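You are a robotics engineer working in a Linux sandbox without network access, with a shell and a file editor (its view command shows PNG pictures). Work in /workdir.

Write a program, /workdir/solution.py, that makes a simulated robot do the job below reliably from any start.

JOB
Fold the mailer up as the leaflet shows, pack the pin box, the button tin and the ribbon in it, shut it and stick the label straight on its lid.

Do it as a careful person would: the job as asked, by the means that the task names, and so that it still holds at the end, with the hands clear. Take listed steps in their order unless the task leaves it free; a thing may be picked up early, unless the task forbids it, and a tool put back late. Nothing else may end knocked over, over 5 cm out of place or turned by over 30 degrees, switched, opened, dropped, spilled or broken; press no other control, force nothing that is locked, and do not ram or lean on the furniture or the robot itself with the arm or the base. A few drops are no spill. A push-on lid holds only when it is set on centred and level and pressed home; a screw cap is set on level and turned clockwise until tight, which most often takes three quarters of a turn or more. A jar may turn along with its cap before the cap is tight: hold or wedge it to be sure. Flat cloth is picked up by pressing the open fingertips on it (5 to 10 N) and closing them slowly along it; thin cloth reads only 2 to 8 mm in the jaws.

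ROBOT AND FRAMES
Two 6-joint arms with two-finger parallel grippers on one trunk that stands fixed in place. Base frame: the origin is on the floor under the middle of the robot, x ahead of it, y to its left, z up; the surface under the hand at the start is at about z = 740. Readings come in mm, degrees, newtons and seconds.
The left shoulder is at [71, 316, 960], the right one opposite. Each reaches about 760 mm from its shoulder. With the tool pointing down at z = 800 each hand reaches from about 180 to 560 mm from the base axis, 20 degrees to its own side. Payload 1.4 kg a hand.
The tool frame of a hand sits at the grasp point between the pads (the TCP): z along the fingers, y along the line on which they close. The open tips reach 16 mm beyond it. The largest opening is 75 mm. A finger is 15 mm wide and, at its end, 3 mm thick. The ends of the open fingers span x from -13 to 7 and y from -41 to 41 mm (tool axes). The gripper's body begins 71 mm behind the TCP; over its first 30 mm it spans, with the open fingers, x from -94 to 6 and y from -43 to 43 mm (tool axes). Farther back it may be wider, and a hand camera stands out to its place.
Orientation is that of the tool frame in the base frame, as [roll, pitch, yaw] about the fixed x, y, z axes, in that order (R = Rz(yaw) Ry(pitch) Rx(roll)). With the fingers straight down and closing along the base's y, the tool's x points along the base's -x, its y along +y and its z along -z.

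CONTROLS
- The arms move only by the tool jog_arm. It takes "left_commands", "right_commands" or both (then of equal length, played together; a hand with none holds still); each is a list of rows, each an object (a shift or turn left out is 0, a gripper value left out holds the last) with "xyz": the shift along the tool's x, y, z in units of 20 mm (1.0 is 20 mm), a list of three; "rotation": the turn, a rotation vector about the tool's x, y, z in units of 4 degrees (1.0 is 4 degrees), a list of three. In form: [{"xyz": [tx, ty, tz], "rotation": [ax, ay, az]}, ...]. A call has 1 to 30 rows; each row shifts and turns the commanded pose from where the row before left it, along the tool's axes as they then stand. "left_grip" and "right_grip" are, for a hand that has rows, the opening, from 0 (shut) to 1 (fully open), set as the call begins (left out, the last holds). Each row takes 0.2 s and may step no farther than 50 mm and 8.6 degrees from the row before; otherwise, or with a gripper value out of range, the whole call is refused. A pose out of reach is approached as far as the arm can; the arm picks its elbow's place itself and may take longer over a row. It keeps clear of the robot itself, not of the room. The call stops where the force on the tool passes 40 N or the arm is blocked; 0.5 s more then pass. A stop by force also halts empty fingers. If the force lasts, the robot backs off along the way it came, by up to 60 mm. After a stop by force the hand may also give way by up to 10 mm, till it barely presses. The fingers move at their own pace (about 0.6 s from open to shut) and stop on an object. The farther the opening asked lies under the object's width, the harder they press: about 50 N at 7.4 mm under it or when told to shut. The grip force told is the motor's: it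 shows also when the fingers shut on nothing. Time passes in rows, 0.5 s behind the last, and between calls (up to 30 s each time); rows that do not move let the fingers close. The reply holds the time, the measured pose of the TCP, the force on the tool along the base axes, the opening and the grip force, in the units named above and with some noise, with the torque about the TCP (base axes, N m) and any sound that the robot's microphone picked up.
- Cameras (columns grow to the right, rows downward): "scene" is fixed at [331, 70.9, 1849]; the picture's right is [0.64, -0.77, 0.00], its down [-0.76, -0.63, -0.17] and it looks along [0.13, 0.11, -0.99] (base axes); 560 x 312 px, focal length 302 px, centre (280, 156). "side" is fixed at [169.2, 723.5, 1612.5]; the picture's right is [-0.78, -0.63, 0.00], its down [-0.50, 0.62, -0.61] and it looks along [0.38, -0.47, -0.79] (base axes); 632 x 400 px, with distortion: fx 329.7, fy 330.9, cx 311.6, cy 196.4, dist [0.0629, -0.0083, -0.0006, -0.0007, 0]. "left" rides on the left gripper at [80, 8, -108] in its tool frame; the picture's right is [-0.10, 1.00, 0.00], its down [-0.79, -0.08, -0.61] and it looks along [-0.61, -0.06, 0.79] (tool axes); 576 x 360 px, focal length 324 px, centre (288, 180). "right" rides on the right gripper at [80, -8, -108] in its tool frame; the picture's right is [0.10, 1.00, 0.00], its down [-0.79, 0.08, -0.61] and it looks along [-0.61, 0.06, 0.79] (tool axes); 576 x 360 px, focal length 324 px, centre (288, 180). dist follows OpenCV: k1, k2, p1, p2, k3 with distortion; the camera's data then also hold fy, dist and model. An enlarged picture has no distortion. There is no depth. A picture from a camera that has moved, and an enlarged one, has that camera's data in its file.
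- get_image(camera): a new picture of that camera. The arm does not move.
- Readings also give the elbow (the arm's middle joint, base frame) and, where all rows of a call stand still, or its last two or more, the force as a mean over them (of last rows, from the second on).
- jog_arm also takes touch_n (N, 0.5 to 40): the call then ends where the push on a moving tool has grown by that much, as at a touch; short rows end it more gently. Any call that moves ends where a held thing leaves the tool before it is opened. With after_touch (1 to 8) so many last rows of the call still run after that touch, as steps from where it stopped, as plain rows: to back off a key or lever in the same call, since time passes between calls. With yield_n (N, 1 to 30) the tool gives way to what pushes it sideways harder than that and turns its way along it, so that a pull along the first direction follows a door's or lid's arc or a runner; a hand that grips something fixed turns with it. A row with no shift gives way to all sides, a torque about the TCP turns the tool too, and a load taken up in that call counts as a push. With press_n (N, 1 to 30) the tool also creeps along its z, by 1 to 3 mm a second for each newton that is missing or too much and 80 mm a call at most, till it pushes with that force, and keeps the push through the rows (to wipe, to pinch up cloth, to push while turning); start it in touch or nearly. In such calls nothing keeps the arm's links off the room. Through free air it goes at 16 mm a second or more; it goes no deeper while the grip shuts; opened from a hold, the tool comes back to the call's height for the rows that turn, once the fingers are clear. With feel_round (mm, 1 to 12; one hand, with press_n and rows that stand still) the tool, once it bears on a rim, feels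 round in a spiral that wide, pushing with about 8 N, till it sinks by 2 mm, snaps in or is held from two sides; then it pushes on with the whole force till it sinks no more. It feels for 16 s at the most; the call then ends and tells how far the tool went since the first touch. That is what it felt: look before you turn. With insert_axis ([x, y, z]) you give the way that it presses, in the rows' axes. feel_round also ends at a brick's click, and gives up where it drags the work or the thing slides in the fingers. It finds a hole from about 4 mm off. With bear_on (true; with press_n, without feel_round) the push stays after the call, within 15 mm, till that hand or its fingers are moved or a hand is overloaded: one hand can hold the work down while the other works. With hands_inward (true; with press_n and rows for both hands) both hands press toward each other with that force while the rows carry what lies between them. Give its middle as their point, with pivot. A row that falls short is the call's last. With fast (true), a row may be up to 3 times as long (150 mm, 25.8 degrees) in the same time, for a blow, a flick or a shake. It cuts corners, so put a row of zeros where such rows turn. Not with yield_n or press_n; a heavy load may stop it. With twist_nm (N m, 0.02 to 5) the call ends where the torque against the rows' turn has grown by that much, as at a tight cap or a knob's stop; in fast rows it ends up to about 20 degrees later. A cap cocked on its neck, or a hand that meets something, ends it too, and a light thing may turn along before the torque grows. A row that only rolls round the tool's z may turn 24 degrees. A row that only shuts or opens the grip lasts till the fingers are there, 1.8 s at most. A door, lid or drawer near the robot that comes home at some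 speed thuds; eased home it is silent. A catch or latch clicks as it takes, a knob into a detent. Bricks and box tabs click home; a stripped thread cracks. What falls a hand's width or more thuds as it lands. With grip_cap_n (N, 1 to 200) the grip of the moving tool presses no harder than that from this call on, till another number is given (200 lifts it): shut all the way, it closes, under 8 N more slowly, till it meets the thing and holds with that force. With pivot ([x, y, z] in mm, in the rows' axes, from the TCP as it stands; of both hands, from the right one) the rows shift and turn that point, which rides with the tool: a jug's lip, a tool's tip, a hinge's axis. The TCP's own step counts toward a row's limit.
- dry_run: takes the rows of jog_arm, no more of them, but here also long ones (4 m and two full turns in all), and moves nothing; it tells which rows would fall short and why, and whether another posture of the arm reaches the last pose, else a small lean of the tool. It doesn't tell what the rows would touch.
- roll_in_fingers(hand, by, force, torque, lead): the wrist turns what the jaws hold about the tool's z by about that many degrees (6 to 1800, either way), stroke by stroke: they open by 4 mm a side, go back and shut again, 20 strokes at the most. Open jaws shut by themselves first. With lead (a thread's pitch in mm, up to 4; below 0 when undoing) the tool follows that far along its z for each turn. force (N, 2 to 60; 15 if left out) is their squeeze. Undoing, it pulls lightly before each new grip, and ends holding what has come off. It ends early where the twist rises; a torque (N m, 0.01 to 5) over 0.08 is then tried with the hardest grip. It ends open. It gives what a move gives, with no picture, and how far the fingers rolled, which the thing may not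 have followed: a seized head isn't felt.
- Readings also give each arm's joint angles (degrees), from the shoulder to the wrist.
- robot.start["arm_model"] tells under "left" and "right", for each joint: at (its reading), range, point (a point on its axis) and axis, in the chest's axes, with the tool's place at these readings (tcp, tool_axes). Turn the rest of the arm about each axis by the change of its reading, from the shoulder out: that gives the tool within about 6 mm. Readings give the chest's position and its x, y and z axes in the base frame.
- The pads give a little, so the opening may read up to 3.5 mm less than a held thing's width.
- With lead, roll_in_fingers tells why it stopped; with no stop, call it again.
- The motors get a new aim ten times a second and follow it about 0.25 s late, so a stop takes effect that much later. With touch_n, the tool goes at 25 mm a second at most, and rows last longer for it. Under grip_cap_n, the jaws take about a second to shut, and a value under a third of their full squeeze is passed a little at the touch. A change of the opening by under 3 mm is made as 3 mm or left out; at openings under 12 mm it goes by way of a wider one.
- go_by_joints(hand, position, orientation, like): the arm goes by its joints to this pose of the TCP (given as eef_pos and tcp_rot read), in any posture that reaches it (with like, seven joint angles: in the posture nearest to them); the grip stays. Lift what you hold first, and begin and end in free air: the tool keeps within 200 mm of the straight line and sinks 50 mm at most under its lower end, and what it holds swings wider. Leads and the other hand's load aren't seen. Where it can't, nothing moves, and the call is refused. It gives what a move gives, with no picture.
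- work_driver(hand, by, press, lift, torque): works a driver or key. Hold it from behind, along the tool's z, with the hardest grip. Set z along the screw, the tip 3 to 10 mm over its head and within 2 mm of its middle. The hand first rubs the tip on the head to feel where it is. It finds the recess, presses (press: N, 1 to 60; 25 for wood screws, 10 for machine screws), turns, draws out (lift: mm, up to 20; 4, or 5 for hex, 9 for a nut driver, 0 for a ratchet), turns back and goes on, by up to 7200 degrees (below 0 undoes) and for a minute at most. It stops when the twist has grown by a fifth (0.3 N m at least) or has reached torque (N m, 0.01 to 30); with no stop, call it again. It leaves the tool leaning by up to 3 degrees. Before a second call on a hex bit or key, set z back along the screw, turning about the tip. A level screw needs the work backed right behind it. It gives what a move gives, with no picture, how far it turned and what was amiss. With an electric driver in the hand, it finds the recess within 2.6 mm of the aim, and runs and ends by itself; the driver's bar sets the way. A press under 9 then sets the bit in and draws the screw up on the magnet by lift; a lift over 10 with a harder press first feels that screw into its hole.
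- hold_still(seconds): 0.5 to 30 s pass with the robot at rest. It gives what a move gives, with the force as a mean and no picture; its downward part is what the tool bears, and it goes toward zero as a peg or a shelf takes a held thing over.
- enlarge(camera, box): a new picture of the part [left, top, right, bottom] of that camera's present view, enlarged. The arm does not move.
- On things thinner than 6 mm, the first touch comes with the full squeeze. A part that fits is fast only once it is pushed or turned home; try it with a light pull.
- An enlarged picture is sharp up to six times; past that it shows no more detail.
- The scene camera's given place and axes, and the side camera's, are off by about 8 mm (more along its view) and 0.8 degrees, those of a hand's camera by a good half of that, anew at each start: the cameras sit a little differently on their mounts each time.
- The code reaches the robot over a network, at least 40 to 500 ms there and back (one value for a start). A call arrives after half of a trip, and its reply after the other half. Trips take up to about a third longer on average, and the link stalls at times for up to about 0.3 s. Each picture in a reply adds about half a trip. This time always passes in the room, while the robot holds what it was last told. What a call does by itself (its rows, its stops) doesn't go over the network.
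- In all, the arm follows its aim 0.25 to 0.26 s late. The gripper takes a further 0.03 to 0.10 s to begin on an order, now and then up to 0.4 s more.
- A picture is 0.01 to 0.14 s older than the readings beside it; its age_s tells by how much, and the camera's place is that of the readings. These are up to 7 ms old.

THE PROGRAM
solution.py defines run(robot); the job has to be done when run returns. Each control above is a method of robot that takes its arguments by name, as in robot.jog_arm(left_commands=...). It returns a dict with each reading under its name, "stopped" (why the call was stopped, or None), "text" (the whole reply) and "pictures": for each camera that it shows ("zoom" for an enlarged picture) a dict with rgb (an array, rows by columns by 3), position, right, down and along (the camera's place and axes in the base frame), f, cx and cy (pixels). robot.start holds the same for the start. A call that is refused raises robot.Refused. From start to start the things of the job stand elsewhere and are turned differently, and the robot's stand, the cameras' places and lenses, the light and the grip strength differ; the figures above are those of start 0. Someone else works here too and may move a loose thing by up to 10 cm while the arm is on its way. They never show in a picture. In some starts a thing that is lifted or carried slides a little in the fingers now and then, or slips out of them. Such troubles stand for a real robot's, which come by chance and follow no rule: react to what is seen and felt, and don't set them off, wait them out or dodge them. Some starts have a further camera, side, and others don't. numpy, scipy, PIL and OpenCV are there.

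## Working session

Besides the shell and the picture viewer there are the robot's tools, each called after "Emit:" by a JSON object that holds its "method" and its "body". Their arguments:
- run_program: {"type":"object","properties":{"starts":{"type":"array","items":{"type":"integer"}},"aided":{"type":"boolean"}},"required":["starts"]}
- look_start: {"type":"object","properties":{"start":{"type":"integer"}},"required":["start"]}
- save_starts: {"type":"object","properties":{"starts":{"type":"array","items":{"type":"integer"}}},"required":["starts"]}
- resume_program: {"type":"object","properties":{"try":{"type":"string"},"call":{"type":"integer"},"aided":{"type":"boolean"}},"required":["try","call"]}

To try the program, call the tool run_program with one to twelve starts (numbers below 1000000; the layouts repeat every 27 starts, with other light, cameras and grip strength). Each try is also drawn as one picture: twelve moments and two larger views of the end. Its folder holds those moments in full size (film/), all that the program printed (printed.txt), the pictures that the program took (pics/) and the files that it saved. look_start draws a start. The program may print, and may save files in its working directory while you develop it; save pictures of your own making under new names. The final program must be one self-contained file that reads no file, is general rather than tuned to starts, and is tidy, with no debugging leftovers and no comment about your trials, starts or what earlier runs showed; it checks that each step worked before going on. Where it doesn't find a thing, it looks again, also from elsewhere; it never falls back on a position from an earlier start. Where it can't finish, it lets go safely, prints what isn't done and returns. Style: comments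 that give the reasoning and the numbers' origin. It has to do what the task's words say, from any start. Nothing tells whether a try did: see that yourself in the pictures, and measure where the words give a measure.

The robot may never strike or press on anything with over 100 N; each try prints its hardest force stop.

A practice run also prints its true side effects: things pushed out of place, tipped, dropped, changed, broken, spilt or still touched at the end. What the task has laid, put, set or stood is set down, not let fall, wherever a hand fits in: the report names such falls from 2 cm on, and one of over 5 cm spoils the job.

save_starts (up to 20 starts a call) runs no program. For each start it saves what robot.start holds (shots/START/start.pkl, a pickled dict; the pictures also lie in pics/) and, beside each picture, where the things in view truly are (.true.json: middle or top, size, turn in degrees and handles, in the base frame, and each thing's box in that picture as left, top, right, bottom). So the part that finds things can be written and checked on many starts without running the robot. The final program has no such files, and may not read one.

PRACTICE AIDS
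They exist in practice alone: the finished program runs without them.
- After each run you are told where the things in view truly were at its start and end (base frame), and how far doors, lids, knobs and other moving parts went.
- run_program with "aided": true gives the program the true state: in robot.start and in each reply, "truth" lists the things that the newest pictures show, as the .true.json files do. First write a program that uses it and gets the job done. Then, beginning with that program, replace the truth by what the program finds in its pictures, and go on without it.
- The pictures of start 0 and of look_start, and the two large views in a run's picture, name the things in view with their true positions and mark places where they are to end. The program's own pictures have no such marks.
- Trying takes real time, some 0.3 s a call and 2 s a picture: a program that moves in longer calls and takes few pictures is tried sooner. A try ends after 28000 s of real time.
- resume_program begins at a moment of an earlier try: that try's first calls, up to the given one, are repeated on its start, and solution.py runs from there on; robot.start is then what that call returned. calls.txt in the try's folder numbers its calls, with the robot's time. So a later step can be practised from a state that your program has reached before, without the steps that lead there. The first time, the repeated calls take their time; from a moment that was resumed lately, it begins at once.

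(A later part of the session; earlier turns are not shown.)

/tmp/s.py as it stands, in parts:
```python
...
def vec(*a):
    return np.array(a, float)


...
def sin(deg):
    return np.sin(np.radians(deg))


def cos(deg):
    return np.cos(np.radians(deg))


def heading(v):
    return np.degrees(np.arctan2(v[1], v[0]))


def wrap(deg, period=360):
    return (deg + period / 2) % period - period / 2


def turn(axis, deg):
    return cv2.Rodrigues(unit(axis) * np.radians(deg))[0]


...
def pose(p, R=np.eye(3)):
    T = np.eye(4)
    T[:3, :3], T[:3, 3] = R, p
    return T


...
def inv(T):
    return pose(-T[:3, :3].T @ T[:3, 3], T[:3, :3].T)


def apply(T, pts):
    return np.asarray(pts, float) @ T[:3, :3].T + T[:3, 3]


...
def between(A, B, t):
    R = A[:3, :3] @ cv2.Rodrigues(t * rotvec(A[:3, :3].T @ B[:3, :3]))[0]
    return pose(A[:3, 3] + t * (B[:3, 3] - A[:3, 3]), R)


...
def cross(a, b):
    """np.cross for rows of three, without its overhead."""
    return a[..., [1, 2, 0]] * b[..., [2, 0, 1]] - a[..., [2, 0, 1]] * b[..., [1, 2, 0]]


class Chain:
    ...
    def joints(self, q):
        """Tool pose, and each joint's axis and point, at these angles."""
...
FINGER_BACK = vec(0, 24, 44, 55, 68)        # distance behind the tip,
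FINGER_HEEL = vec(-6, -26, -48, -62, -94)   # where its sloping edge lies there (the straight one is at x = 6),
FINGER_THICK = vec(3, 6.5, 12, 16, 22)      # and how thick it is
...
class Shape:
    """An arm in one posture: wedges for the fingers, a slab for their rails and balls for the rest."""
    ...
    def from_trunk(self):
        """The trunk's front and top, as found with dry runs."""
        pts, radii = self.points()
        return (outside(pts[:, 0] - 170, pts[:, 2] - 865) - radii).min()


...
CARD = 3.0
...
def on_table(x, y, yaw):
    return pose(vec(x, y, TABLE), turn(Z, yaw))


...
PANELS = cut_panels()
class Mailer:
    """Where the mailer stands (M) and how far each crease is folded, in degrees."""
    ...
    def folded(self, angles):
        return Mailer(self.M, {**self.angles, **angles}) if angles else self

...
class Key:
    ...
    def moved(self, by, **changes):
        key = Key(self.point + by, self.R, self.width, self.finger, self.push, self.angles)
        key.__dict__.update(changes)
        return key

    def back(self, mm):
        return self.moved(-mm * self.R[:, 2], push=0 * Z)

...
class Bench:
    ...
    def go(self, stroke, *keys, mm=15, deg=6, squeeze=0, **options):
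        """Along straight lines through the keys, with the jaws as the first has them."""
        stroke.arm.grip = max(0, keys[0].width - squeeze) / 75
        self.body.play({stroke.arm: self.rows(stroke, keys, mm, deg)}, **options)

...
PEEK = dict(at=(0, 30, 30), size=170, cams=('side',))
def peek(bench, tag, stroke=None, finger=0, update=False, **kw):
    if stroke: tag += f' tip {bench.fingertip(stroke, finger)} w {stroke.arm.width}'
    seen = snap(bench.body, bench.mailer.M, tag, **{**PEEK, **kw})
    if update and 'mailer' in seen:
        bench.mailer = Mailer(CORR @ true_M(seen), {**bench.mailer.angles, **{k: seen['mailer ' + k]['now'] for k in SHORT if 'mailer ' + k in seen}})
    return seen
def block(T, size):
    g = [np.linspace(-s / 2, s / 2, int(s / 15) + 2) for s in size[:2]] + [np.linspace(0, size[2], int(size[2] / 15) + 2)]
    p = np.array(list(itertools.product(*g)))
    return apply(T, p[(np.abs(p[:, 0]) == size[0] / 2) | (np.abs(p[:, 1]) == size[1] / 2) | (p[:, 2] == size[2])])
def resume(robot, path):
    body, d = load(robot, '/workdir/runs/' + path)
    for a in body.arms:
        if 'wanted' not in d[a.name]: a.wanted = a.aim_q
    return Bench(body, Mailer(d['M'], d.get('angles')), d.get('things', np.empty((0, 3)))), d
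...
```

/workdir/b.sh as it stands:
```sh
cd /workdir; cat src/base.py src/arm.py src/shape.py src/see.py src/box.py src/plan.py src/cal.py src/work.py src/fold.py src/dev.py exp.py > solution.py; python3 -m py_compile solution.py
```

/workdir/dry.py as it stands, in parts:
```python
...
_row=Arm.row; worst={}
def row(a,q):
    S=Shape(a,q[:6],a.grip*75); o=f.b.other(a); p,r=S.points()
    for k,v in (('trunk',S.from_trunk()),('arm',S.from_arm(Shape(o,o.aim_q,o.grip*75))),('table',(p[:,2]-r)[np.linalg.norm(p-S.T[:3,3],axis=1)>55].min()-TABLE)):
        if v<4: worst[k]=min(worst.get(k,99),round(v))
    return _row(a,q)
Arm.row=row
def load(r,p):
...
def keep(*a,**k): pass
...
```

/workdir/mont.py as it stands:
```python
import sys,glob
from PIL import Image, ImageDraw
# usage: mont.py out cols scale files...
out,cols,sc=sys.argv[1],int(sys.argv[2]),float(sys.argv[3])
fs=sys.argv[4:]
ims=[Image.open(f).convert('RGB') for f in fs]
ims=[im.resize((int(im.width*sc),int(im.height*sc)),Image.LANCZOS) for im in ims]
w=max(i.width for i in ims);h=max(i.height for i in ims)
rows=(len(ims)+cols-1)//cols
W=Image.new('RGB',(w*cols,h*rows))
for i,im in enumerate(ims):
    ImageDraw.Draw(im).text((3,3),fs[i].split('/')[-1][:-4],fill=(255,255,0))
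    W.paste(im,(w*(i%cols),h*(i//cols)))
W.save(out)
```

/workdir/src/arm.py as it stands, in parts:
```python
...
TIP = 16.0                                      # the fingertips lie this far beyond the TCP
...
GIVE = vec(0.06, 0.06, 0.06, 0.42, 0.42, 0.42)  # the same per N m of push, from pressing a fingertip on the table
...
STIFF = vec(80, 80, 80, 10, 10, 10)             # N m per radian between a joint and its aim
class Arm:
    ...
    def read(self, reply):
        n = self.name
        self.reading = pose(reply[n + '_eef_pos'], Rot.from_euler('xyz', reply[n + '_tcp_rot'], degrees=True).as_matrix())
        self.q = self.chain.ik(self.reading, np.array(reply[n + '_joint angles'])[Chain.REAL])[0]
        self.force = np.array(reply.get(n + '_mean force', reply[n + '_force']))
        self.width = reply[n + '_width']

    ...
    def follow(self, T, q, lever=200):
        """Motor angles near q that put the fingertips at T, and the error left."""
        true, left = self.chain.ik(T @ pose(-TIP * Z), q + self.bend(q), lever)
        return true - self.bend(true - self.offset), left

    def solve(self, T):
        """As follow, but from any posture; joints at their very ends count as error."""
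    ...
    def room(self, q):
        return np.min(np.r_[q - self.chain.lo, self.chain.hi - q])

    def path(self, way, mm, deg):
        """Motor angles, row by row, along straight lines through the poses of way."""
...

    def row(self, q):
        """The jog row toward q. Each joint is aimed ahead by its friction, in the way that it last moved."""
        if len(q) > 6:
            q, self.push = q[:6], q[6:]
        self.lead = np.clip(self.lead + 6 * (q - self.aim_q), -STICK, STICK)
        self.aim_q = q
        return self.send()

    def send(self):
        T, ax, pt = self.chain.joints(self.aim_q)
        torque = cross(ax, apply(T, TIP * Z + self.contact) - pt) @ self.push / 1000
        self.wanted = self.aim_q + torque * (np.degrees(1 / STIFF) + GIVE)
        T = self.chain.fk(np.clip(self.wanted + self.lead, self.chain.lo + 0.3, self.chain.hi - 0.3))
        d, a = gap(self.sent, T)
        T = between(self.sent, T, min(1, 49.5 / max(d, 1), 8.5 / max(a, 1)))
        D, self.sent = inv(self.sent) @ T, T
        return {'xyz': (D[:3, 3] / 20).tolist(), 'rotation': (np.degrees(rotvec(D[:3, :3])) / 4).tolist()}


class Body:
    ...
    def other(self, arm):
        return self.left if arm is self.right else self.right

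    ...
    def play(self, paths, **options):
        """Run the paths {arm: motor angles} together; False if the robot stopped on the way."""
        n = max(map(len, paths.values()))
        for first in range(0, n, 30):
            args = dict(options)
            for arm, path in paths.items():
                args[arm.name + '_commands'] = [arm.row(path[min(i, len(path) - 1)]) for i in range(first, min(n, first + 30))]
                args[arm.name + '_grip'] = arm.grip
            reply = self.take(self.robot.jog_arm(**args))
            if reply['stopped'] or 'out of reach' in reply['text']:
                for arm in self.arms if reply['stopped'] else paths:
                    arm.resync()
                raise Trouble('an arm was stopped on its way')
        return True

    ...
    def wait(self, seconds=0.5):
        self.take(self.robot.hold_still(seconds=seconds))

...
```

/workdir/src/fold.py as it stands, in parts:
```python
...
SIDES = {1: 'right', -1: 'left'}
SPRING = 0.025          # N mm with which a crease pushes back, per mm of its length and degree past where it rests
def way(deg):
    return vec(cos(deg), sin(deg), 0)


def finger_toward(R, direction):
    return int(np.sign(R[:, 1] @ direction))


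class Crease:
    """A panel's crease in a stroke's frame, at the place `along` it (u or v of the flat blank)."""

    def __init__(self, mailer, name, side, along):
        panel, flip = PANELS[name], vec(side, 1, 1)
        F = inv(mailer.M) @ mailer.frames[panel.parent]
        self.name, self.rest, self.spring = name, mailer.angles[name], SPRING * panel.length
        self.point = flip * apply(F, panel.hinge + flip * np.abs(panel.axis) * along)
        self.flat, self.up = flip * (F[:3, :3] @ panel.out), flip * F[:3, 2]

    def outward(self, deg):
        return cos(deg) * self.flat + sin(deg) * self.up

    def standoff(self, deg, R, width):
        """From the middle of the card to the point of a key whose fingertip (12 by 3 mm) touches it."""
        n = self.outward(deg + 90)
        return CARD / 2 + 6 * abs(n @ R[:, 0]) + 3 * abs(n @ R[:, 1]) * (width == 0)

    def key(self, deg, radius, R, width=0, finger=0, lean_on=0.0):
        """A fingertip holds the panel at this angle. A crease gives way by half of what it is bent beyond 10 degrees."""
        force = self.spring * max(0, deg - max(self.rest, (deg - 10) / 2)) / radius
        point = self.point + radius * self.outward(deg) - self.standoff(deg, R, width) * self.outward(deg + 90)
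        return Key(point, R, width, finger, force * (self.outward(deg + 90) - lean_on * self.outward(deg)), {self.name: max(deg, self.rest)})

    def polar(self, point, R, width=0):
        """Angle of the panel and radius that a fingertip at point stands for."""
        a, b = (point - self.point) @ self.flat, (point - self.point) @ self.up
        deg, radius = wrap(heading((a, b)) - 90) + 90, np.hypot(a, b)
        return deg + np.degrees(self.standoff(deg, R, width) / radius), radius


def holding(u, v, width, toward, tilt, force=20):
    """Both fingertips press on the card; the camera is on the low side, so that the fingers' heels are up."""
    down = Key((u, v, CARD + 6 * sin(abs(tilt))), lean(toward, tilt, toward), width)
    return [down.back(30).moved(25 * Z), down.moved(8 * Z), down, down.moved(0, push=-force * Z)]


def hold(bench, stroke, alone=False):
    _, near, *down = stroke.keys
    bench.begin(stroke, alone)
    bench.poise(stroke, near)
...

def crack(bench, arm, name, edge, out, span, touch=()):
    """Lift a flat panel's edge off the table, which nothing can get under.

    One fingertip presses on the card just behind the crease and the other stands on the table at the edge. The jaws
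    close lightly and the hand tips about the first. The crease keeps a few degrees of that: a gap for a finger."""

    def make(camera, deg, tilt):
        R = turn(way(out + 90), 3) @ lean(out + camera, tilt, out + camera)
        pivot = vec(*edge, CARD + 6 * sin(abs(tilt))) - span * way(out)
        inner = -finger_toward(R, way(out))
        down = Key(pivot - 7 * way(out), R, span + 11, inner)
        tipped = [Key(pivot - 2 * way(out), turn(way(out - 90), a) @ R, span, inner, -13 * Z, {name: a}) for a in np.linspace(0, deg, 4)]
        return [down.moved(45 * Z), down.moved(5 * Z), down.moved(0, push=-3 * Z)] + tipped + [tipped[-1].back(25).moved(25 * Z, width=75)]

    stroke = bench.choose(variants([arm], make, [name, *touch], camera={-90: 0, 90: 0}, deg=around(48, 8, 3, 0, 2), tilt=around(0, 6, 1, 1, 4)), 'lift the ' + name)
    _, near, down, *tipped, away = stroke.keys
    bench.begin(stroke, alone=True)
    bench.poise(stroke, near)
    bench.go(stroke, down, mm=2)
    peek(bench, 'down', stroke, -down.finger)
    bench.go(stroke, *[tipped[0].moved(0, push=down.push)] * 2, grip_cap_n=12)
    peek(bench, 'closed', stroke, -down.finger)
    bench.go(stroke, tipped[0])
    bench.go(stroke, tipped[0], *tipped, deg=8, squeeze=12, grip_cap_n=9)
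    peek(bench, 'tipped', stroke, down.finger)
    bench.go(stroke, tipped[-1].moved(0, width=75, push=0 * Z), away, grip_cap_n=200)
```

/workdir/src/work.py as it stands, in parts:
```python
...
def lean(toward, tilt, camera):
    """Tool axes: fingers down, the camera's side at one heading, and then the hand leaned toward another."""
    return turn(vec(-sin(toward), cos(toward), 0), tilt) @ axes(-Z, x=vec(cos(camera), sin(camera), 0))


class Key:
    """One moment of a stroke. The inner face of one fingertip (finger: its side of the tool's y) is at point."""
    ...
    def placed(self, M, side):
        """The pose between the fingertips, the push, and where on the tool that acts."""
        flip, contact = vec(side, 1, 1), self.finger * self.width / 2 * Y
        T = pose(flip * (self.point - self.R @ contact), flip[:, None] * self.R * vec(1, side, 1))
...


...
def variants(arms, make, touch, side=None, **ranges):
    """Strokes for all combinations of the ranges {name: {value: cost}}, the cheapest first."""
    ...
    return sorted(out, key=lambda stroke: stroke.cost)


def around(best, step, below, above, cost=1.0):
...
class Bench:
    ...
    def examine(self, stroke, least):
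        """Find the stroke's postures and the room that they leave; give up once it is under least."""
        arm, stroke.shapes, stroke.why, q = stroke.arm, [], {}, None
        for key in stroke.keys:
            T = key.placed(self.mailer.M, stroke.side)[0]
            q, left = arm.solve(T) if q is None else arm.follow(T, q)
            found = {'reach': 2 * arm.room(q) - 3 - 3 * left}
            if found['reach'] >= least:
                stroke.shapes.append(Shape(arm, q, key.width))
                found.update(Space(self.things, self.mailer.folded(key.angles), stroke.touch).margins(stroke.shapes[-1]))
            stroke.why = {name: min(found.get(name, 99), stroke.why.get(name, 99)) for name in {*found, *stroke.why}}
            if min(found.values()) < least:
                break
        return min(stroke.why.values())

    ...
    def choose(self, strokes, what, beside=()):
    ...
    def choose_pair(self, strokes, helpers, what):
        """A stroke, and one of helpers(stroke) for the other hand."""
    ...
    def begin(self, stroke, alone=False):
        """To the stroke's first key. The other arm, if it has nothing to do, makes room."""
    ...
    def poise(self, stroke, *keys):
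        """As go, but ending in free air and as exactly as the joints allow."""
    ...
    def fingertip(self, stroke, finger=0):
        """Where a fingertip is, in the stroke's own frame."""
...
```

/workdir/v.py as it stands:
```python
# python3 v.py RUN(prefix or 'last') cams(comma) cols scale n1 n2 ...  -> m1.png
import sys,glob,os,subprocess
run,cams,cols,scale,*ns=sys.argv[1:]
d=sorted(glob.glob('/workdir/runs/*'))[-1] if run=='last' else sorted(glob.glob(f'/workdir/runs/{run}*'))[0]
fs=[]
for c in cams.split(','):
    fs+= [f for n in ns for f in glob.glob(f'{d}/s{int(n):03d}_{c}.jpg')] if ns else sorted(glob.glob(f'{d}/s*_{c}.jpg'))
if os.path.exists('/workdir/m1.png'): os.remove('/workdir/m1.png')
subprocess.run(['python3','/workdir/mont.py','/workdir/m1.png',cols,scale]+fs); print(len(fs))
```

Emit:
{"method": "resume_program", "body": {"try": "008_start2", "call": 61, "aided": true}}

```text
start 2: the program ran to its end; ended at 274 s after 83 calls; force stops 0; side effects: none; picture: runs/035_start2/film.png
truly, at the start (base frame, mm): mailer middle [342.0, -5.0, 741.0], turned -86.0 degrees; pin box middle [394.0, 351.0, 756.0], turned 142.0 degrees; mailer inside top [346.0, -5.0, 743.0], turned -86.0 degrees; button tin middle [448.0, 407.0, 756.0], turned 124.0 degrees; ribbon middle [339.0, 294.0, 756.0], turned 156.0 degrees; label middle [576.0, -270.0, 815.0], turned -113.0 degrees; mailer front wall middle [263.0, -11.0, 741.0], turned to 0.0 degrees (shut 90.0, open 0.0); mailer right front ear middle [273.0, -122.0, 741.0], turned to -0.0 degrees (shut 90.0, open 0.0); mailer right outer wall middle [351.0, -129.0, 741.0], turned to -0.0 degrees (shut 90.0, open 0.0); mailer left front ear middle [256.0, 100.0, 741.0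], turned to -0.0 degrees (shut 90.0, open 0.0); mailer back wall middle [422.0, 1.0, 741.0], turned to -0.0 degrees (shut 90.0, open 0.0); mailer right wall top middle [354.0, -162.0, 741.0], turned to -0.0 degrees (shut 90.0, open 0.0); mailer left outer wall middle [333.0, 119.0, 741.0], turned to -0.0 degrees (shut 90.0, open 0.0); mailer right back ear middle [428.0, -110.0, 741.0], turned to 0.0 degrees (shut 90.0, open 0.0); mailer right inner wall middle [356.0, -195.0, 741.0], turned to -0.0 degrees (shut 90.0, open 0.0); mailer left wall top middle [330.0, 153.0, 741.0], turned to -0.0 degrees (shut 90.0, open 0.0)
truly, at the end (base frame, mm): mailer middle [349.0, -44.0, 742.0], turned -82.0 degrees; pin box middle [394.0, 351.0, 756.0], turned 142.0 degrees; mailer inside top [353.0, -43.0, 743.0], turned -82.0 degrees; button tin middle [448.0, 407.0, 756.0], turned 124.0 degrees; ribbon middle [339.0, 294.0, 756.0], turned 156.0 degrees; label middle [576.0, -270.0, 815.0], turned -113.0 degrees; mailer right back ear middle [441.0, -143.0, 742.0], turned to 0.1 degrees (shut 90.0, open 0.0); mailer right wall top middle [370.0, -200.0, 742.0], turned to 0.0 degrees (shut 90.0, open 0.0); mailer right outer wall middle [366.0, -167.0, 742.0], turned to 0.0 degrees (shut 90.0, open 0.0); mailer right inner wall middle [375.0, -233.0, 742.0], turned to -0.0 degrees (shut 90.0, open 0.0); mailer right lid wing middle [519.0, -125.0, 742.0], turned to 0.0 degrees (shut 90.0, open 0.0); mailer back wall middle [428.0, -33.0, 742.0], turned to 0.0 degrees (shut 90.0, open 0.0); mailer right front ear middle [287.0, -165.0, 742.0], turned to 0.1 degrees (shut 90.0, open 0.0); mailer lid middle [505.0, -22.0, 742.0], turned to -0.0 degrees (shut 90.0, open 0.0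); label feeder middle [616.0, -287.0, 777.0], turned -113.0 degrees; mailer tuck flap middle [578.0, -12.0, 742.0], turned to 0.0 degrees (shut 90.0, open 0.0)
truly, parts that move: mailer front wall turns from 90 (shut) to 0 (open) degrees: 0 at the start, 0 to 0.1 on the way, 0.1 at the end; mailer right front ear turns from 90 (shut) to 0 (open) degrees: -0 at the start, -0 to 0.1 on the way, 0.1 at the end; mailer right outer wall turns from 90 (shut) to 0 (open) degrees: -0 at the start, -0 to -0 on the way, 0 at the end; mailer left front ear turns from 90 (shut) to 0 (open) degrees: -0 at the start, -0 to -0 on the way, 0 at the end; mailer back wall turns from 90 (shut) to 0 (open) degrees: -0 at the start, -0 to -0 on the way, 0 at the end; mailer right wall top turns from 90 (shut) to 0 (open) degrees: -0 at the start, -0 to -0 on the way, 0 at the end; mailer left outer wall turns from 90 (shut) to 0 (open) degrees: -0 at the start, -0 to 0.3 on the way, 0 at the end; mailer right back ear turns from 90 (shut) to 0 (open) degrees: 0 at the start, 0 to 0.1 on the way, 0.1 at the end
  * closed vert right {} {}
[72] 8 70 F [-5.6  3.1  5.7] now [87.8 29.1  3.5]:  | M 40.0 3.4 1.2 
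[74] 8 -50 F [ 6.7 -2.7 13.4] now [26.8 18.   3.2]:  | M -9.2 -4.2 0.9 
[76] 22 70 F [-8.9 -0.6 16.9] now [54.2 33.   4.2]:  | M 16.1 4.1 1.4 
[78] 22 -50 F [ 8.8 -0.3 25.8] now [52.  28.9  4.5]:  | M 16.1 4.1 1.4 
  * closed 25 right {} {}
[85] 8 70 F [-4.1  4.7  4.2] now [101.2  21.5   3.9]:  | M 63.1 2.1 2.1 
[87] 8 -50 F [ 7.3 -2.7 12.6] now [16.5 25.1  3.6]:  | M -10.7 5.6 1.8 
[89] 22 70 F [-8.1  1.4 15.8] now [84.5 31.9  4.7]:  | M 45.3 7.2 2.3 
[91] 22 -50 F [14.1  1.8 35.6] now [82.2 27.   1. ]:  | M 45.0 7.2 2.3 
  * pad edge right {} {}
[104] 8 70 F [-5.   3.9  3.2] now [97.6 22.4  4.4]:  | M 61.0 2.8 3.3 
[106] 8 -50 F [ 7.9 -1.9 13.6] now [20.1 23.6  4.1]:  | M -6.0 5.3 2.0 
[108] 22 70 F [-8.4  2.2 16.1] now [81.  31.8  5.2]:  | M 42.5 7.8 2.8 
[110] 22 -50 F [12.2  0.4 34.2] now [79.3 27.2  1.2]:  | M 42.5 7.9 2.7 
  * cam low right {} {}
[123] 8 70 F [-5.4  2.4  3.1] now [96.3 19.4  7. ]:  | M 63.8 2.5 4.1 
[125] 8 -50 F [ 9.6 -2.  15.6] now [52.1 16.7  5.2]:  | M 25.7 4.2 3.2 
[127] 22 70 F [-7.9  0.3 17.8] now [79.  17.4  6.4]:  | M 46.3 2.7 3.7 
[129] 22 -50 F [ 6.7  1.7 28.8] now [75.7 15.2  2.5]:  | M 46.3 2.7 3.7 
  * table right {} {}
[136] 8 70 F [-6.9  4.3  7.3] now [207.2  94.5   0.8]:  | M 39.3 3.7 3.6 
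[138] 8 -50 F [ 8.8 -3.5  8.5] now [180.   91.2   0.3]:  | M 39.3 3.7 3.6 
[140] 22 70 F [-11.8   2.9  18.8] now [183.2  94.7   1.6]:  | M 39.3 3.7 3.6 
[142] 22 -50 F [ 6.9 -1.4 23.3] now [179.9  91.8   1.2]:  | M 39.3 3.7 3.6
```

```bash
cd /workdir && python3 - <<'E'
p='src/fold.py'; s=open(p).read()
s=s.replace("span, inner, -13 * Z, {name: a})","span, inner, -22 * Z, {name: a})").replace("span, touch=()):","span, touch=(), cap=8, mode=0):")
s=s[:s.index("    peek(bench, 'down'")]+'''    bench.go(stroke, *[tipped[0].moved(0, push=down.push)] * 2, grip_cap_n=12)
    bench.go(stroke, tipped[0])
    bench.go(stroke, tipped[0], squeeze=12, grip_cap_n=cap)
    peek(bench, 'closed', stroke, -down.finger)
    if mode == 0:
        for a in (4, 8, 12, 16, 20):
            last = tipped[0].moved(0, R=turn(way(out - 90), a) @ tipped[0].R)
            bench.go(stroke, last, squeeze=12)
            peek(bench, f'tipped {a}', stroke, -down.finger)
    else:
        last = tipped[-1]
        bench.go(stroke, *tipped[1:], deg=16 if mode == 2 else 8, mm=40, squeeze=12, fast=mode == 2)
        peek(bench, 'tipped', stroke, down.finger)
    bench.go(stroke, last.moved(0, width=75, push=0 * Z), last.back(25).moved(25 * Z, width=75), grip_cap_n=200)
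'''
open(p,'w').write(s)
p='src/arm.py'; s=open(p).read()
s=s.replace("def row(self, q):","def row(self, q, fast=False):").replace("return self.send()\n\n    def send(self):","return self.send(fast)\n\n    def send(self, fast=False):").replace("min(1, 49.5 / max(d, 1), 8.5 / max(a, 1))","min(1, (3 if fast else 1) / max(d / 49.5, a / 8.5, 0.1))").replace("arm.row(path[min(i, len(path) - 1)])","arm.row(path[min(i, len(path) - 1)], options.get('fast'))")
open(p,'w').write(s)
s=open('dry.py').read().replace("def row(a,q):","def row(a,q,*x):").replace("_row(a,q)\n","_row(a,q,*x)\n"); open('dry.py','w').write(s)
E
cat > exp.py <<'E'
def run(robot):
    bench, d = resume(robot, '008_start2/cal.pkl'); L, R = bench.body.arms
    PEEK.update(at=(100, 100, 10), size=35)
    for cap, mode in ((8, 0), (8, 2), (15, 2)):
        crack(bench, R, 'back wall', (103, 107), 90, 63, ['right back ear', 'right lid wing'], cap, mode)
        peek(bench, 'cracked', update=True, size=150)
        if bench.mailer.angles['back wall'] > 3: break
    PEEK.update(at=(110, -70, 20), size=70)
    crack(bench, R, 'right front ear', (134.6, -80), 0, 50, (), 8, 2)
    peek(bench, 'cracked', update=True, size=150)
    PEEK.update(at=(-110, -70, 20), size=70)
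    crack(bench, L, 'left front ear', (134.6, -80), 0, 50, (), 8, 0)
    peek(bench, 'cracked', update=True, size=150)
E
sh b.sh; python3 dry.py 2>&1 | tail -3
```

```text
  * lift the right front ear right {'camera': -90, 'deg': 40, 'tilt': -6} {'reach': 11, 'trunk': 10, 'table': 14}
  * lift the left front ear left {'camera': -90, 'deg': 40, 'tilt': -6} {'reach': 0, 'trunk': 4, 'table': 13}
dry ok 0.7 s
```

Emit:
{"method": "resume_program", "body": {"try": "008_start2", "call": 61, "aided": true}}

```text
start 2: the program crashed; ended at 250 s after 77 calls; force stops 0; side effects: mailer front is still touched; mailer left front ear is still touched; picture: runs/036_start2/film.png
truly, at the start (base frame, mm): mailer middle [342.0, -5.0, 741.0], turned -86.0 degrees; pin box middle [394.0, 351.0, 756.0], turned 142.0 degrees; mailer inside top [346.0, -5.0, 743.0], turned -86.0 degrees; button tin middle [448.0, 407.0, 756.0], turned 124.0 degrees; ribbon middle [339.0, 294.0, 756.0], turned 156.0 degrees; label middle [576.0, -270.0, 815.0], turned -113.0 degrees; mailer front wall middle [263.0, -11.0, 741.0], turned to 0.0 degrees (shut 90.0, open 0.0); mailer right front ear middle [273.0, -122.0, 741.0], turned to -0.0 degrees (shut 90.0, open 0.0); mailer right outer wall middle [351.0, -129.0, 741.0], turned to -0.0 degrees (shut 90.0, open 0.0); mailer left front ear middle [256.0, 100.0, 741.0], turned to -0.0 degrees (shut 90.0, open 0.0); mailer back wall middle [422.0, 1.0, 741.0], turned to -0.0 degrees (shut 90.0, open 0.0); mailer right wall top middle [354.0, -162.0, 741.0], turned to -0.0 degrees (shut 90.0, open 0.0); mailer left outer wall middle [333.0, 119.0, 741.0], turned to -0.0 degrees (shut 90.0, open 0.0); mailer right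 back ear middle [428.0, -110.0, 741.0], turned to 0.0 degrees (shut 90.0, open 0.0); mailer right inner wall middle [356.0, -195.0, 741.0], turned to -0.0 degrees (shut 90.0, open 0.0); mailer left wall top middle [330.0, 153.0, 741.0], turned to -0.0 degrees (shut 90.0, open 0.0)
truly, at the end (base frame, mm): mailer middle [338.0, -4.0, 742.0], turned -87.0 degrees; pin box middle [394.0, 351.0, 756.0], turned 142.0 degrees; mailer inside top [342.0, -4.0, 743.0], turned -87.0 degrees; button tin middle [448.0, 407.0, 756.0], turned 124.0 degrees; ribbon middle [339.0, 294.0, 756.0], turned 156.0 degrees; label middle [576.0, -270.0, 815.0], turned -113.0 degrees; mailer left front ear middle [254.0, 102.0, 742.0], turned to 0.0 degrees (shut 90.0, open 0.0); mailer left outer wall middle [331.0, 120.0, 742.0], turned to 0.0 degrees (shut 90.0, open 0.0); mailer left wall top middle [329.0, 154.0, 742.0], turned to 0.0 degrees (shut 90.0, open 0.0); mailer front wall middle [259.0, -9.0, 742.0], turned to -0.0 degrees (shut 90.0, open 0.0); mailer left inner wall middle [327.0, 187.0, 742.0], turned to 0.0 degrees (shut 90.0, open 0.0); mailer left back ear middle [409.0, 112.0, 749.0], turned to -0.0 degrees (shut 90.0, open 0.0); mailer back wall middle [417.0, 1.0, 750.0], turned to 15.9 degrees (shut 90.0, open 0.0); mailer right front ear middle [267.0, -119.0, 748.0], turned to 18.5 degrees (shut 90.0, open 0.0); mailer left lid wing middle [485.0, 109.0, 771.0], turned to -0.0 degrees (shut 90.0, open 0.0); mailer right outer wall middle [346.0, -128.0, 742.0], turned to -0.0 degrees (shut 90.0, open 0.0)
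truly, parts that move: mailer front wall turns from 90 (shut) to 0 (open) degrees: 0 at the start, 0 to 0 on the way, -0 at the end; mailer right front ear turns from 90 (shut) to 0 (open) degrees: -0 at the start, -0 to 43.9 on the way, 18.5 at the end; mailer right outer wall turns from 90 (shut) to 0 (open) degrees: -0 at the start, -0 to 0.7 on the way, -0 at the end; mailer left front ear turns from 90 (shut) to 0 (open) degrees: -0 at the start, -0 to -0 on the way, 0 at the end; mailer back wall turns from 90 (shut) to 0 (open) degrees: -0 at the start, -0 to 46.6 on the way, 15.9 at the end; mailer right wall top turns from 90 (shut) to 0 (open) degrees: -0 at the start, -0 to 0.1 on the way, 0.1 at the end; mailer left outer wall turns from 90 (shut) to 0 (open) degrees: -0 at the start, -0 to -0 on the way, 0 at the end; mailer right back ear turns from 90 (shut) to 0 (open) degrees: 0 at the start, 0 to 6.2 on the way, 0.7 at the end
 M -0.1 -0.1 0.2 
[75] tipped 4 tip [102.8 109.3   6.2] w 62.7: B=4 rbe=1 | M -0.1 -0.0 0.2 
[77] tipped 8 tip [103.3 108.1  10.2] w 62.4: B=8 rbe=3 | M -0.1 -0.1 0.2 
[79] tipped 12 tip [104.  106.   13.7] w 62.4: B=12 rbe=6 | M -0.1 -0.1 0.2 
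[81] tipped 16 tip [105.9  94.   14.9] w 50.2: B=0 LID=-1 | M 0.1 0.6 0.2 
[83] tipped 20 tip [104.8  92.5  17.7] w 49.8: B=0 LID=-1 | M 0.1 0.6 0.2 
[85] cracked: LID=-1 | M 0.0 0.4 0.3 
  * lift the back wall right {'camera': 90, 'deg': 48, 'tilt': 0} {'card': 12, 'reach': 10}
[92] closed tip [102.4 109.1   1.5] w 62.4:  | M 0.0 0.2 0.0 
[94] tipped tip [105.1  43.7   3.6] w 50.5: B=1 LID=-1 | M 0.0 0.2 0.0 
[96] cracked: B=1 LID=-1 | M 0.0 0.2 0.1 tilt 1 
  * lift the back wall right {'camera': 90, 'deg': 48, 'tilt': 0} {'card': 12, 'reach': 10}
[108] closed tip [104.9 109.3   1.4] w 62.0: B=1 LID=-1 | M -0.1 -0.0 0.0 
[110] tipped tip [106.7  46.2   4.5] w 54.1: B=46 LID=-1 rfe=1 rbe=5 RO=1 | M -0.0 -3.3 -0.7 tilt 1 
[112] cracked: B=16 rfe=1 rbe=1 | M -0.2 -2.3 -0.3 tilt 16 
  * lift the right front ear right {'camera': -90, 'deg': 40, 'tilt': -6} {'table': 14, 'trunk': 8, 'reach': 11}
[122] closed tip [131.8 -74.5   1.5] w 48.5: B=16 rbe=1 | M -1.2 -2.3 -1.1 
[124] tipped tip [ 82.6 -76.9   5.3] w 45.5: B=16 rfe=44 rbe=1 | M -1.2 -2.3 -1.1 
[126] cracked: B=16 rfe=18 rbe=1 | M -1.0 0.2 -1.0 tilt 16 
  * lift the left front ear left {'camera': -90, 'deg': 40, 'tilt': -6} {'table': 13, 'trunk': 5, 'reach': 2}
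   (138) left hand out of reach, approached as far as the arm can: row 3 (row 3: the arm would meet the robot's body; short by 7.0 mm and 1.0 degrees)
Traceback (most recent call last):
  File "solution.py", line 1199, in run
    crack(bench, L, 'left front ear', (134.6, -80), 0, 50, (), 8, 0)
    ~~~~~^^^^^^^^^^^^^^^^^^^^^^^^^^^^^^^^^^^^^^^^^^^^^^^^^^^^^^^^^^^
  File "solution.py", line 1095, in crack
    bench.go(stroke, tipped[0])
    ~~~~~~~~^^^^^^^^^^^^^^^^^^^
  File "solution.py", line 975, in go
    self.body.play({stroke.arm: self.rows(stroke, keys, mm, deg)}, **options)
    ~~~~~~~~~~~~~~^^^^^^^^^^^^^^^^^^^^^^^^^^^^^^^^^^^^^^^^^^^^^^^^^^^^^^^^^^^
  File "solution.py", line 300, in play
    raise Trouble('an arm was stopped on its way')
<run_path>.Trouble: an arm was stopped on its way
```

```bash
cd /workdir && python3 - <<'E'
p='src/arm.py'; s=open(p).read()
s=s.replace('''    def send(self, fast=False):
        T, ax, pt = self.chain.joints(self.aim_q)
        torque = cross(ax, apply(T, TIP * Z + self.contact) - pt) @ self.push / 1000
        self.wanted = self.aim_q + torque * (np.degrees(1 / STIFF) + GIVE)
''','''    def strained(self, q, push, contact):
        """The angles to aim the soft joints at, so that they stand at q and push with that force."""
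        T, ax, pt = self.chain.joints(q)
        return q + cross(ax, apply(T, TIP * Z + contact) - pt) @ push / 1000 * (np.degrees(1 / STIFF) + GIVE)

    def send(self, fast=False):
        self.wanted = self.strained(self.aim_q, self.push, self.contact)
''')
open(p,'w').write(s)
p='src/work.py'; s=open(p).read()
s=s.replace('''            T = key.placed(self.mailer.M, stroke.side)[0]
            q, left = arm.solve(T) if q is None else arm.follow(T, q)
            found = {'reach': 2 * arm.room(q) - 3 - 3 * left}
            if found['reach'] >= least:
''','''            T, push, contact = key.placed(self.mailer.M, stroke.side)
            q, left = arm.solve(T) if q is None else arm.follow(T, q)
            found = {'reach': 2 * arm.room(q) - 3 - 3 * left}
            if found['reach'] >= least and np.linalg.norm(push) > 2:
                # The robot checks the posture that it is aimed at, which under a push lies far from the true one.
                aimed = arm.strained(q, push, contact)
                stroke.shapes.append(Shape(arm, aimed - arm.offset, key.width))
                found['aim'] = min(stroke.shapes[-1].from_trunk() - 8, 2 * arm.room(aimed))
            if min(found.values()) >= least:
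''')
open(p,'w').write(s)
p='src/fold.py'; s=open(p).read()
a=s.index("class Crease:"); 
s=s[:a]+'''class Crease:
    """A panel's crease in a stroke's frame, at the place `along` it (u or v of the flat blank).

    A finger that comes from the side reaches `depth` mm past the panel's side edge."""

    def __init__(self, mailer, name, side, along, depth=0):
        panel, flip = PANELS[name], vec(side, 1, 1)
        F = inv(mailer.M) @ mailer.frames[panel.parent]
        self.name, self.rest, self.spring, self.depth = name, mailer.angles[name], SPRING * panel.length, depth
        self.point = flip * apply(F, panel.hinge + flip * np.abs(panel.axis) * along)
        self.flat, self.up = flip * (F[:3, :3] @ panel.out), flip * F[:3, 2]

    def outward(self, deg):
        return cos(deg) * self.flat + sin(deg) * self.up

    def standoff(self, deg, R):
        """From the middle of the card to between the tips of shut fingers that touch it."""
        x, y, z = self.outward(deg + 90) @ R
        return CARD / 2 + max(max(6 * x, np.interp(back, FINGER_BACK, FINGER_HEEL) * x) + np.interp(back, FINGER_BACK, FINGER_THICK) * abs(y) - back * z
                              for back in (0, self.depth))

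    def key(self, deg, radius, R, lean_on=0.0):
        """Shut fingers hold the panel at this angle. A crease gives way by half of what it is bent beyond 10 degrees."""
        force = self.spring * max(0, deg - max(self.rest, (deg - 10) / 2)) / radius
        point = self.point + radius * self.outward(deg) - self.standoff(deg, R) * self.outward(deg + 90)
        return Key(point, R, 0, 0, force * (self.outward(deg + 90) - lean_on * self.outward(deg)), {self.name: max(deg, self.rest)})

    def polar(self, point, R):
        """Angle of the panel and radius that fingertips at point stand for."""
        a, b = (point - self.point) @ self.flat, (point - self.point) @ self.up
        deg, radius = wrap(heading((a, b)) - 90) + 90, np.hypot(a, b)
        return deg + np.degrees(self.standoff(deg + 8, R) / radius), radius


def holding(u, v, toward, tilt, roll=0, width=0, force=20, during=({},)):
    """The fingertips press on the card, while the creases pass through the angles of during."""
    R = lean(toward, tilt, toward + roll)
    down = Key((u, v, CARD + 6 * abs(R[2, 0]) + 3 * abs(R[2, 1])), R, width)
    keys = [down.back(45).moved(10 * Z), down.moved(8 * Z), down]
    return keys + [down.moved(0, push=-force * Z, angles=angles) for angles in during] + [keys[0].moved(0, angles=during[-1])]


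def hold(bench, stroke, alone=False):
    keys = stroke.keys
    bench.begin(stroke, alone)
    bench.poise(stroke, keys[1])
    bench.go(stroke, *keys[2:4], mm=4)


def let_go(bench, stroke):
    bench.go(stroke, *stroke.keys[2::-1])


def slide(bench, goal):
    """Press on an outer wall and take the blank along: the pads grip card twice as well as the table does."""
    D = inv(bench.mailer.M) @ goal

    def make(toward, tilt, u):
        keys = holding(u, 0, toward, tilt, width=75, force=10)[:4]
        start = pose(keys[3].point, keys[3].R)
        way_there = (D @ start - start)[:3, 3]
        drag = keys[3].push + 4.5 * way_there / max(np.linalg.norm(way_there), 10)
        carried = [Key(T[:3, 3], T[:3, :3], 75, push=drag) for T in (between(start, D @ start, t) for t in (0, 0.5, 1))]
        return keys + carried + [Key(apply(D, key.point), D[:3, :3] @ key.R, 75, push=key.push) for key in keys[::-1]]

    headings = {base + off: abs(off) / 10 for base in (0, 180) for off in (0, -20, 20, -40, 40)}
    stroke = bench.choose(variants(bench.body.arms, make, (), side=1, toward=headings, tilt=around(0, 15, 1, 2), u={124: 0, -124: 0}), 'slide the blank')
    hold(bench, stroke, alone=True)
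    bench.go(stroke, *stroke.keys[4:], mm=12, deg=5)
    bench.mailer = Mailer(goal, bench.mailer.angles)


def crack(bench, arms, name, edge, out, touch=()):
    """Lift a flat panel's edge off the table, which nothing can get under.

    One fingertip presses on the card just behind the crease and the other stands on the table at the edge. The jaws
    close and the hand tips about the first, quickly, as the edge creeps off the tip. The crease keeps a third of that."""
    span = 63

    def make(camera, deg, tilt):
        R = turn(way(out + 90), 3) @ lean(out + camera, tilt, out + camera)
        pivot = vec(*edge, CARD + 6 * sin(abs(tilt))) - span * way(out)
        inner = -finger_toward(R, way(out))
        down = Key(pivot - 7 * way(out), R, span + 11, inner)
        tipped = [Key(pivot - 2 * way(out), turn(way(out - 90), a) @ R, span, inner, -22 * Z, {name: a}) for a in np.linspace(0, deg, 4)]
        return [down.moved(45 * Z), down.moved(5 * Z), down.moved(0, push=-3 * Z)] + tipped + [tipped[-1].back(25).moved(25 * Z, width=75)]

    stroke = bench.choose(variants(arms, make, [name, *touch], camera={-90: 0, 90: 0}, deg=around(48, 8, 3, 0, 2), tilt=around(0, 6, 1, 1, 4)), 'lift the ' + name)
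    _, near, down, *tipped, away = stroke.keys
    bench.begin(stroke, alone=True)
    bench.poise(stroke, near)
    bench.go(stroke, down, mm=2)
    bench.go(stroke, *[tipped[0].moved(0, push=down.push)] * 2, grip_cap_n=15)
    bench.go(stroke, tipped[0])
    bench.go(stroke, tipped[0], squeeze=12)
    bench.go(stroke, *tipped[1:], deg=16, mm=40, squeeze=12, fast=True)
    peek(bench, 'tipped', stroke, down.finger)
    bench.go(stroke, tipped[-1].moved(0, width=75, push=0 * Z), away, grip_cap_n=200)
    bench.mailer = bench.mailer.folded({name: 17})


def raise_wall(bench, name, most=153):
    """Shut fingers reach under the wall from the side and sweep it far over, while the other hand holds the floor."""
    f, end = (1, 'back') if name == 'back wall' else (-1, 'front')
    crease, radius = Crease(bench.mailer, name, 1, 82, depth=10), 52
    until = 122 if f > 0 else most

    def sweeping(deg, toward, tilt, roll, late_tilt, late_turn):
        R = between(pose(0, lean(toward, tilt, toward + roll)), pose(0, lean(toward + f * late_turn, late_tilt, toward + roll)), np.clip((deg - 50) / 60, 0, 1))
        return crease.key(deg, radius, R[:3, :3], lean_on=np.interp(deg, [50, 100, 130, 160], [0, 0.6, 0.6, 0.3]))

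    def make(**how):
        under = sweeping(crease.rest, **how)
        under.point[2] = max(under.point[2], 5)
        low = under.moved((5 - under.point[2]) * Z)
        # The ear is lifted first, so that the finger slides along it instead of jamming on its edge.
        keys = [low.moved(60 * X + 30 * Z), low.moved(55 * X), low.moved(27 * X), under.moved(20 * X + 16 * Z), under.moved(3 * Z)]
        keys += [sweeping(deg, **how) for deg in np.linspace(crease.rest + 10, most, 6)]
        return keys + [sweeping(75, **how), sweeping(75, **how).back(70)]

    def helpers(stroke):
        return variants([bench.body.other(stroke.arm)], lambda **how: holding(v=-f * 25, during=[{name: a} for a in (crease.rest, 90, until)], **how), (),
                        u={60: 0, 75: 1, 30: 1}, toward=around(-20, 20, 3, 2), tilt=around(30, 10, 2, 2), roll=around(0, 45, 2, 1, 0.5))

    touch = [name] + [f'{side} {end} ear' for side in SIDES.values()]
    stroke, holder = bench.choose_pair(variants(bench.body.arms, make, touch, toward=around(0, 12, 2, 2), tilt=around(58, 4, 2, 0), roll=around(-90, 15, 0, 3),
                                                late_tilt=around(45, 12, 2, 1, 0.5), late_turn=around(15, 15, 2, 1, 0.5)), helpers, 'raise the ' + name)
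    keys = stroke.keys
    bench.begin(stroke, alone=True)
    hold(bench, holder)
    bench.poise(stroke, keys[1])
    for k in keys[2:5]:
        bench.go(stroke, k, mm=6); peek(bench, f'in {k.point}', stroke)
    last = crease.rest
    for stop in (50, 90, 122, most):
        bench.go(stroke, *[sweeping(deg, **stroke.how) for deg in np.linspace(last, stop, 5)[1:]]); last = stop
        peek(bench, f'at {stop} est {np.array(crease.polar(bench.fingertip(stroke), sweeping(stop, **stroke.how).R))}', stroke)
        if stop == until < most:
            let_go(bench, holder); peek(bench, 'alone', stroke)
    bench.body.wait(6); peek(bench, 'held', stroke)
    crease.rest = 0.63 * (most - 10)
    bench.go(stroke, *[sweeping(deg, **stroke.how) for deg in np.linspace(most, 75, 8)], keys[-1])
    if until == most: let_go(bench, holder)
    bench.mailer = bench.mailer.folded({name: crease.rest})
'''
open(p,'w').write(s)
E
cat > exp.py <<'E'
def run(robot):
    bench, d = resume(robot, '008_start2/cal.pkl'); L, R = arms = bench.body.arms
    bench.things = block(on_table(576, -270, -113) @ pose(43 * Y), (120, 118, 75))
    slide(bench, on_table(360, -10, -90))
    peek(bench, 'slid', update=True)
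    crack(bench, arms, 'front wall', (50, -110), -90)
    peek(bench, 'cracked', update=True)
    crack(bench, arms, 'back wall', (102, 107), 90, [s + p for s in SIDES.values() for p in (' back ear', ' lid wing')])
    peek(bench, 'cracked', update=True)
    keep(bench, 'a')
    PEEK.update(at=(0, -20, 20), size=120)
    raise_wall(bench, 'front wall')
    peek(bench, 'raised', update=True)
    keep(bench, 'b')
    PEEK.update(at=(0, 20, 40), size=120)
    raise_wall(bench, 'back wall')
    peek(bench, 'raised', update=True)
    keep(bench, 'c')
E
sh b.sh; python3 dry.py 2>&1 | tail -30
```

```text
  * slide the blank left {'toward': 180, 'tilt': 0, 'u': -124} {}
  * lift the front wall left {'camera': 90, 'deg': 32, 'tilt': 0} {'reach': 13, 'table': 13}
  * lift the back wall left {'camera': -90, 'deg': 48, 'tilt': 0} {'card': 7}
  * raise the front wall left {'toward': 12, 'tilt': 58, 'roll': -90, 'late_tilt': 45, 'late_turn': 15} {'trunk': 9, 'table': 13}
  * raise the front wall right {'u': 60, 'toward': -20, 'tilt': 30, 'roll': -45} {'card': 10}
  * raise the back wall right {'toward': 12, 'tilt': 58, 'roll': -45, 'late_tilt': 57, 'late_turn': 15} {'things': -3, 'reach': 10, 'table': 4, 'card': -5}
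  * raise the back wall left {'u': 75, 'toward': -40, 'tilt': 40, 'roll': 45} {'aim': 1, 'card': -8}
dry ok 42.2 s
```

```bash
cd /workdir && head -14 exp.py > /tmp/e.py && cp /tmp/e.py exp.py && sh b.sh; python3 dry.py 2>&1 | tail -1
```

```text
dry ok 1.3 s
```

Emit:
{"method": "resume_program", "body": {"try": "008_start2", "call": 61, "aided": true}}

```text
start 2: the program ran to its end; ended at 249 s after 73 calls; force stops 0; side effects: none; picture: runs/037_start2/film.png
truly, at the start (base frame, mm): mailer middle [342.0, -5.0, 741.0], turned -86.0 degrees; pin box middle [394.0, 351.0, 756.0], turned 142.0 degrees; mailer inside top [346.0, -5.0, 743.0], turned -86.0 degrees; button tin middle [448.0, 407.0, 756.0], turned 124.0 degrees; ribbon middle [339.0, 294.0, 756.0], turned 156.0 degrees; label middle [576.0, -270.0, 815.0], turned -113.0 degrees; mailer front wall middle [263.0, -11.0, 741.0], turned to 0.0 degrees (shut 90.0, open 0.0); mailer right front ear middle [273.0, -122.0, 741.0], turned to -0.0 degrees (shut 90.0, open 0.0); mailer right outer wall middle [351.0, -129.0, 741.0], turned to -0.0 degrees (shut 90.0, open 0.0); mailer left front ear middle [256.0, 100.0, 741.0], turned to -0.0 degrees (shut 90.0, open 0.0); mailer back wall middle [422.0, 1.0, 741.0], turned to -0.0 degrees (shut 90.0, open 0.0); mailer right wall top middle [354.0, -162.0, 741.0], turned to -0.0 degrees (shut 90.0, open 0.0); mailer left outer wall middle [333.0, 119.0, 741.0], turned to -0.0 degrees (shut 90.0, open 0.0); mailer right back ear middle [428.0, -110.0, 741.0], turned to 0.0 degrees (shut 90.0, open 0.0); mailer right inner wall middle [356.0, -195.0, 741.0], turned to -0.0 degrees (shut 90.0, open 0.0); mailer left wall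 top middle [330.0, 153.0, 741.0], turned to -0.0 degrees (shut 90.0, open 0.0)
truly, at the end (base frame, mm): mailer middle [346.0, 5.0, 744.0], turned -99.0 degrees; pin box middle [394.0, 351.0, 756.0], turned 142.0 degrees; mailer inside top [350.0, 4.0, 746.0], turned -99.0 degrees; button tin middle [448.0, 407.0, 756.0], turned 124.0 degrees; ribbon middle [339.0, 294.0, 756.0], turned 156.0 degrees; label middle [576.0, -270.0, 815.0], turned -113.0 degrees; mailer left outer wall middle [366.0, 127.0, 744.0], turned to 0.0 degrees (shut 90.0, open 0.0); mailer left back ear middle [441.0, 102.0, 742.0], turned to 0.0 degrees (shut 90.0, open 0.0); mailer right wall top middle [321.0, -151.0, 744.0], turned to 0.1 degrees (shut 90.0, open 0.0); mailer left wall top middle [372.0, 161.0, 744.0], turned to 0.1 degrees (shut 90.0, open 0.0); mailer right inner wall middle [316.0, -183.0, 744.0], turned to 0.0 degrees (shut 90.0, open 0.0); mailer right front ear middle [255.0, -91.0, 762.0], turned to 21.2 degrees (shut 90.0, open 0.0); mailer left front ear middle [288.0, 127.0, 754.0], turned to 0.0 degrees (shut 90.0, open 0.0); mailer right outer wall middle [327.0, -117.0, 744.0], turned to 0.0 degrees (shut 90.0, open 0.0); mailer back wall middle [425.0, -8.0, 742.0], turned to 3.4 degrees (shut 90.0, open 0.0); mailer left inner wall middle [377.0, 193.0, 744.0], turned to -0.0 degrees (shut 90.0, open 0.0)
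truly, parts that move: mailer front wall turns from 90 (shut) to 0 (open) degrees: 0 at the start, 0 to 13.7 on the way, 11.1 at the end; mailer right front ear turns from 90 (shut) to 0 (open) degrees: -0 at the start, -0.5 to 21.2 on the way, 21.2 at the end; mailer right outer wall turns from 90 (shut) to 0 (open) degrees: -0 at the start, -0 to 0.4 on the way, 0 at the end; mailer left front ear turns from 90 (shut) to 0 (open) degrees: -0 at the start, -0 to -0 on the way, 0 at the end; mailer back wall turns from 90 (shut) to 0 (open) degrees: -0 at the start, -0.1 to 3.4 on the way, 3.4 at the end; mailer right wall top turns from 90 (shut) to 0 (open) degrees: -0 at the start, -0 to 0.1 on the way, 0.1 at the end; mailer left outer wall turns from 90 (shut) to 0 (open) degrees: -0 at the start, -0 to 0.3 on the way, 0 at the end; mailer right back ear turns from 90 (shut) to 0 (open) degrees: 0 at the start, 0 to 0.7 on the way, 0.7 at the end
  * slide the blank left {'toward': 180, 'tilt': 0, 'u': -124} {}
[71] slid:  | M -0.9 -5.3 0.8 
  * lift the front wall left {'camera': 90, 'deg': 32, 'tilt': 0} {'aim': 11, 'table': 13}
[83] tipped tip [ 50.2 -50.    6.8] w 51.8: F=7 | M 0.5 1.9 -0.1 
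[85] cracked: F=8 | M 0.3 2.9 -0.2 
  * lift the back wall right {'camera': -90, 'deg': 48, 'tilt': 0} {'card': 7}
[94] tipped tip [102.6  43.6   5.6] w 50.2: F=8 B=2 rbe=1 | M 0.1 0.2 0.5 
[96] cracked: F=8 B=2 rbe=1 | M 0.1 0.2 0.5 tilt 2 
SAVED a call 97
  * raise the front wall right {'toward': 12, 'tilt': 58, 'roll': -90, 'late_tilt': 45, 'late_turn': 15} {'aim': 14, 'table': 12, 'trunk': 11}
  * raise the front wall left {'u': 60, 'toward': -20, 'tilt': 30, 'roll': 0} {'card': 9}
[116] in [ 109.  -102.3    5. ] tip [ 119.3 -121.9    3.6] w 0.0: F=5 B=3 rfe=-0 | M -4.7 -6.0 -4.7 
[118] in [ 102.  -102.3   21. ] tip [ 115.2 -124.8   15. ] w 0.0: F=10 B=3 rfe=10 | M -6.1 -8.0 -5.9 
[120] in [  82.  -102.3    8. ] tip [ 100.9 -139.1    4.6] w 0.0: F=5 B=3 rfe=-0 | M -12.7 -10.2 -10.2 
[122] at 50 est [26.  88.2] tip [  98.8 -133.9   25.3] w 0.0: F=14 B=3 rfe=18 | M -12.8 -10.0 -10.2 
[124] at 90 est [119.3  51.6] tip [ 84.  -36.6  51.5] w 0.0: B=3 rfe=21 rbe=1 | M -12.8 -9.9 -10.3 
[126] at 122 est [143.6  47. ] tip [ 93.9 -15.1  34.1] w 0.0: B=3 rfe=21 rbe=1 | M -12.8 -9.9 -10.3 
[128] at 153 est [181.8  42.7] tip [97.1 -6.4  5.1] w 0.0: B=3 rfe=21 rbe=1 | M -12.8 -9.9 -10.3 
[130] held tip [97.3 -6.   5.3] w 0.0: B=3 rfe=21 rbe=1 | M -12.8 -9.9 -10.3 
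[133] raised: B=3 rfe=21 | M -11.6 -9.5 -10.1 tilt 3 
SAVED b call 134
```

```bash
cd /workdir && python3 v.py 036 side 3 0.7 73 75 77 79 81 110
```

```text
6
```

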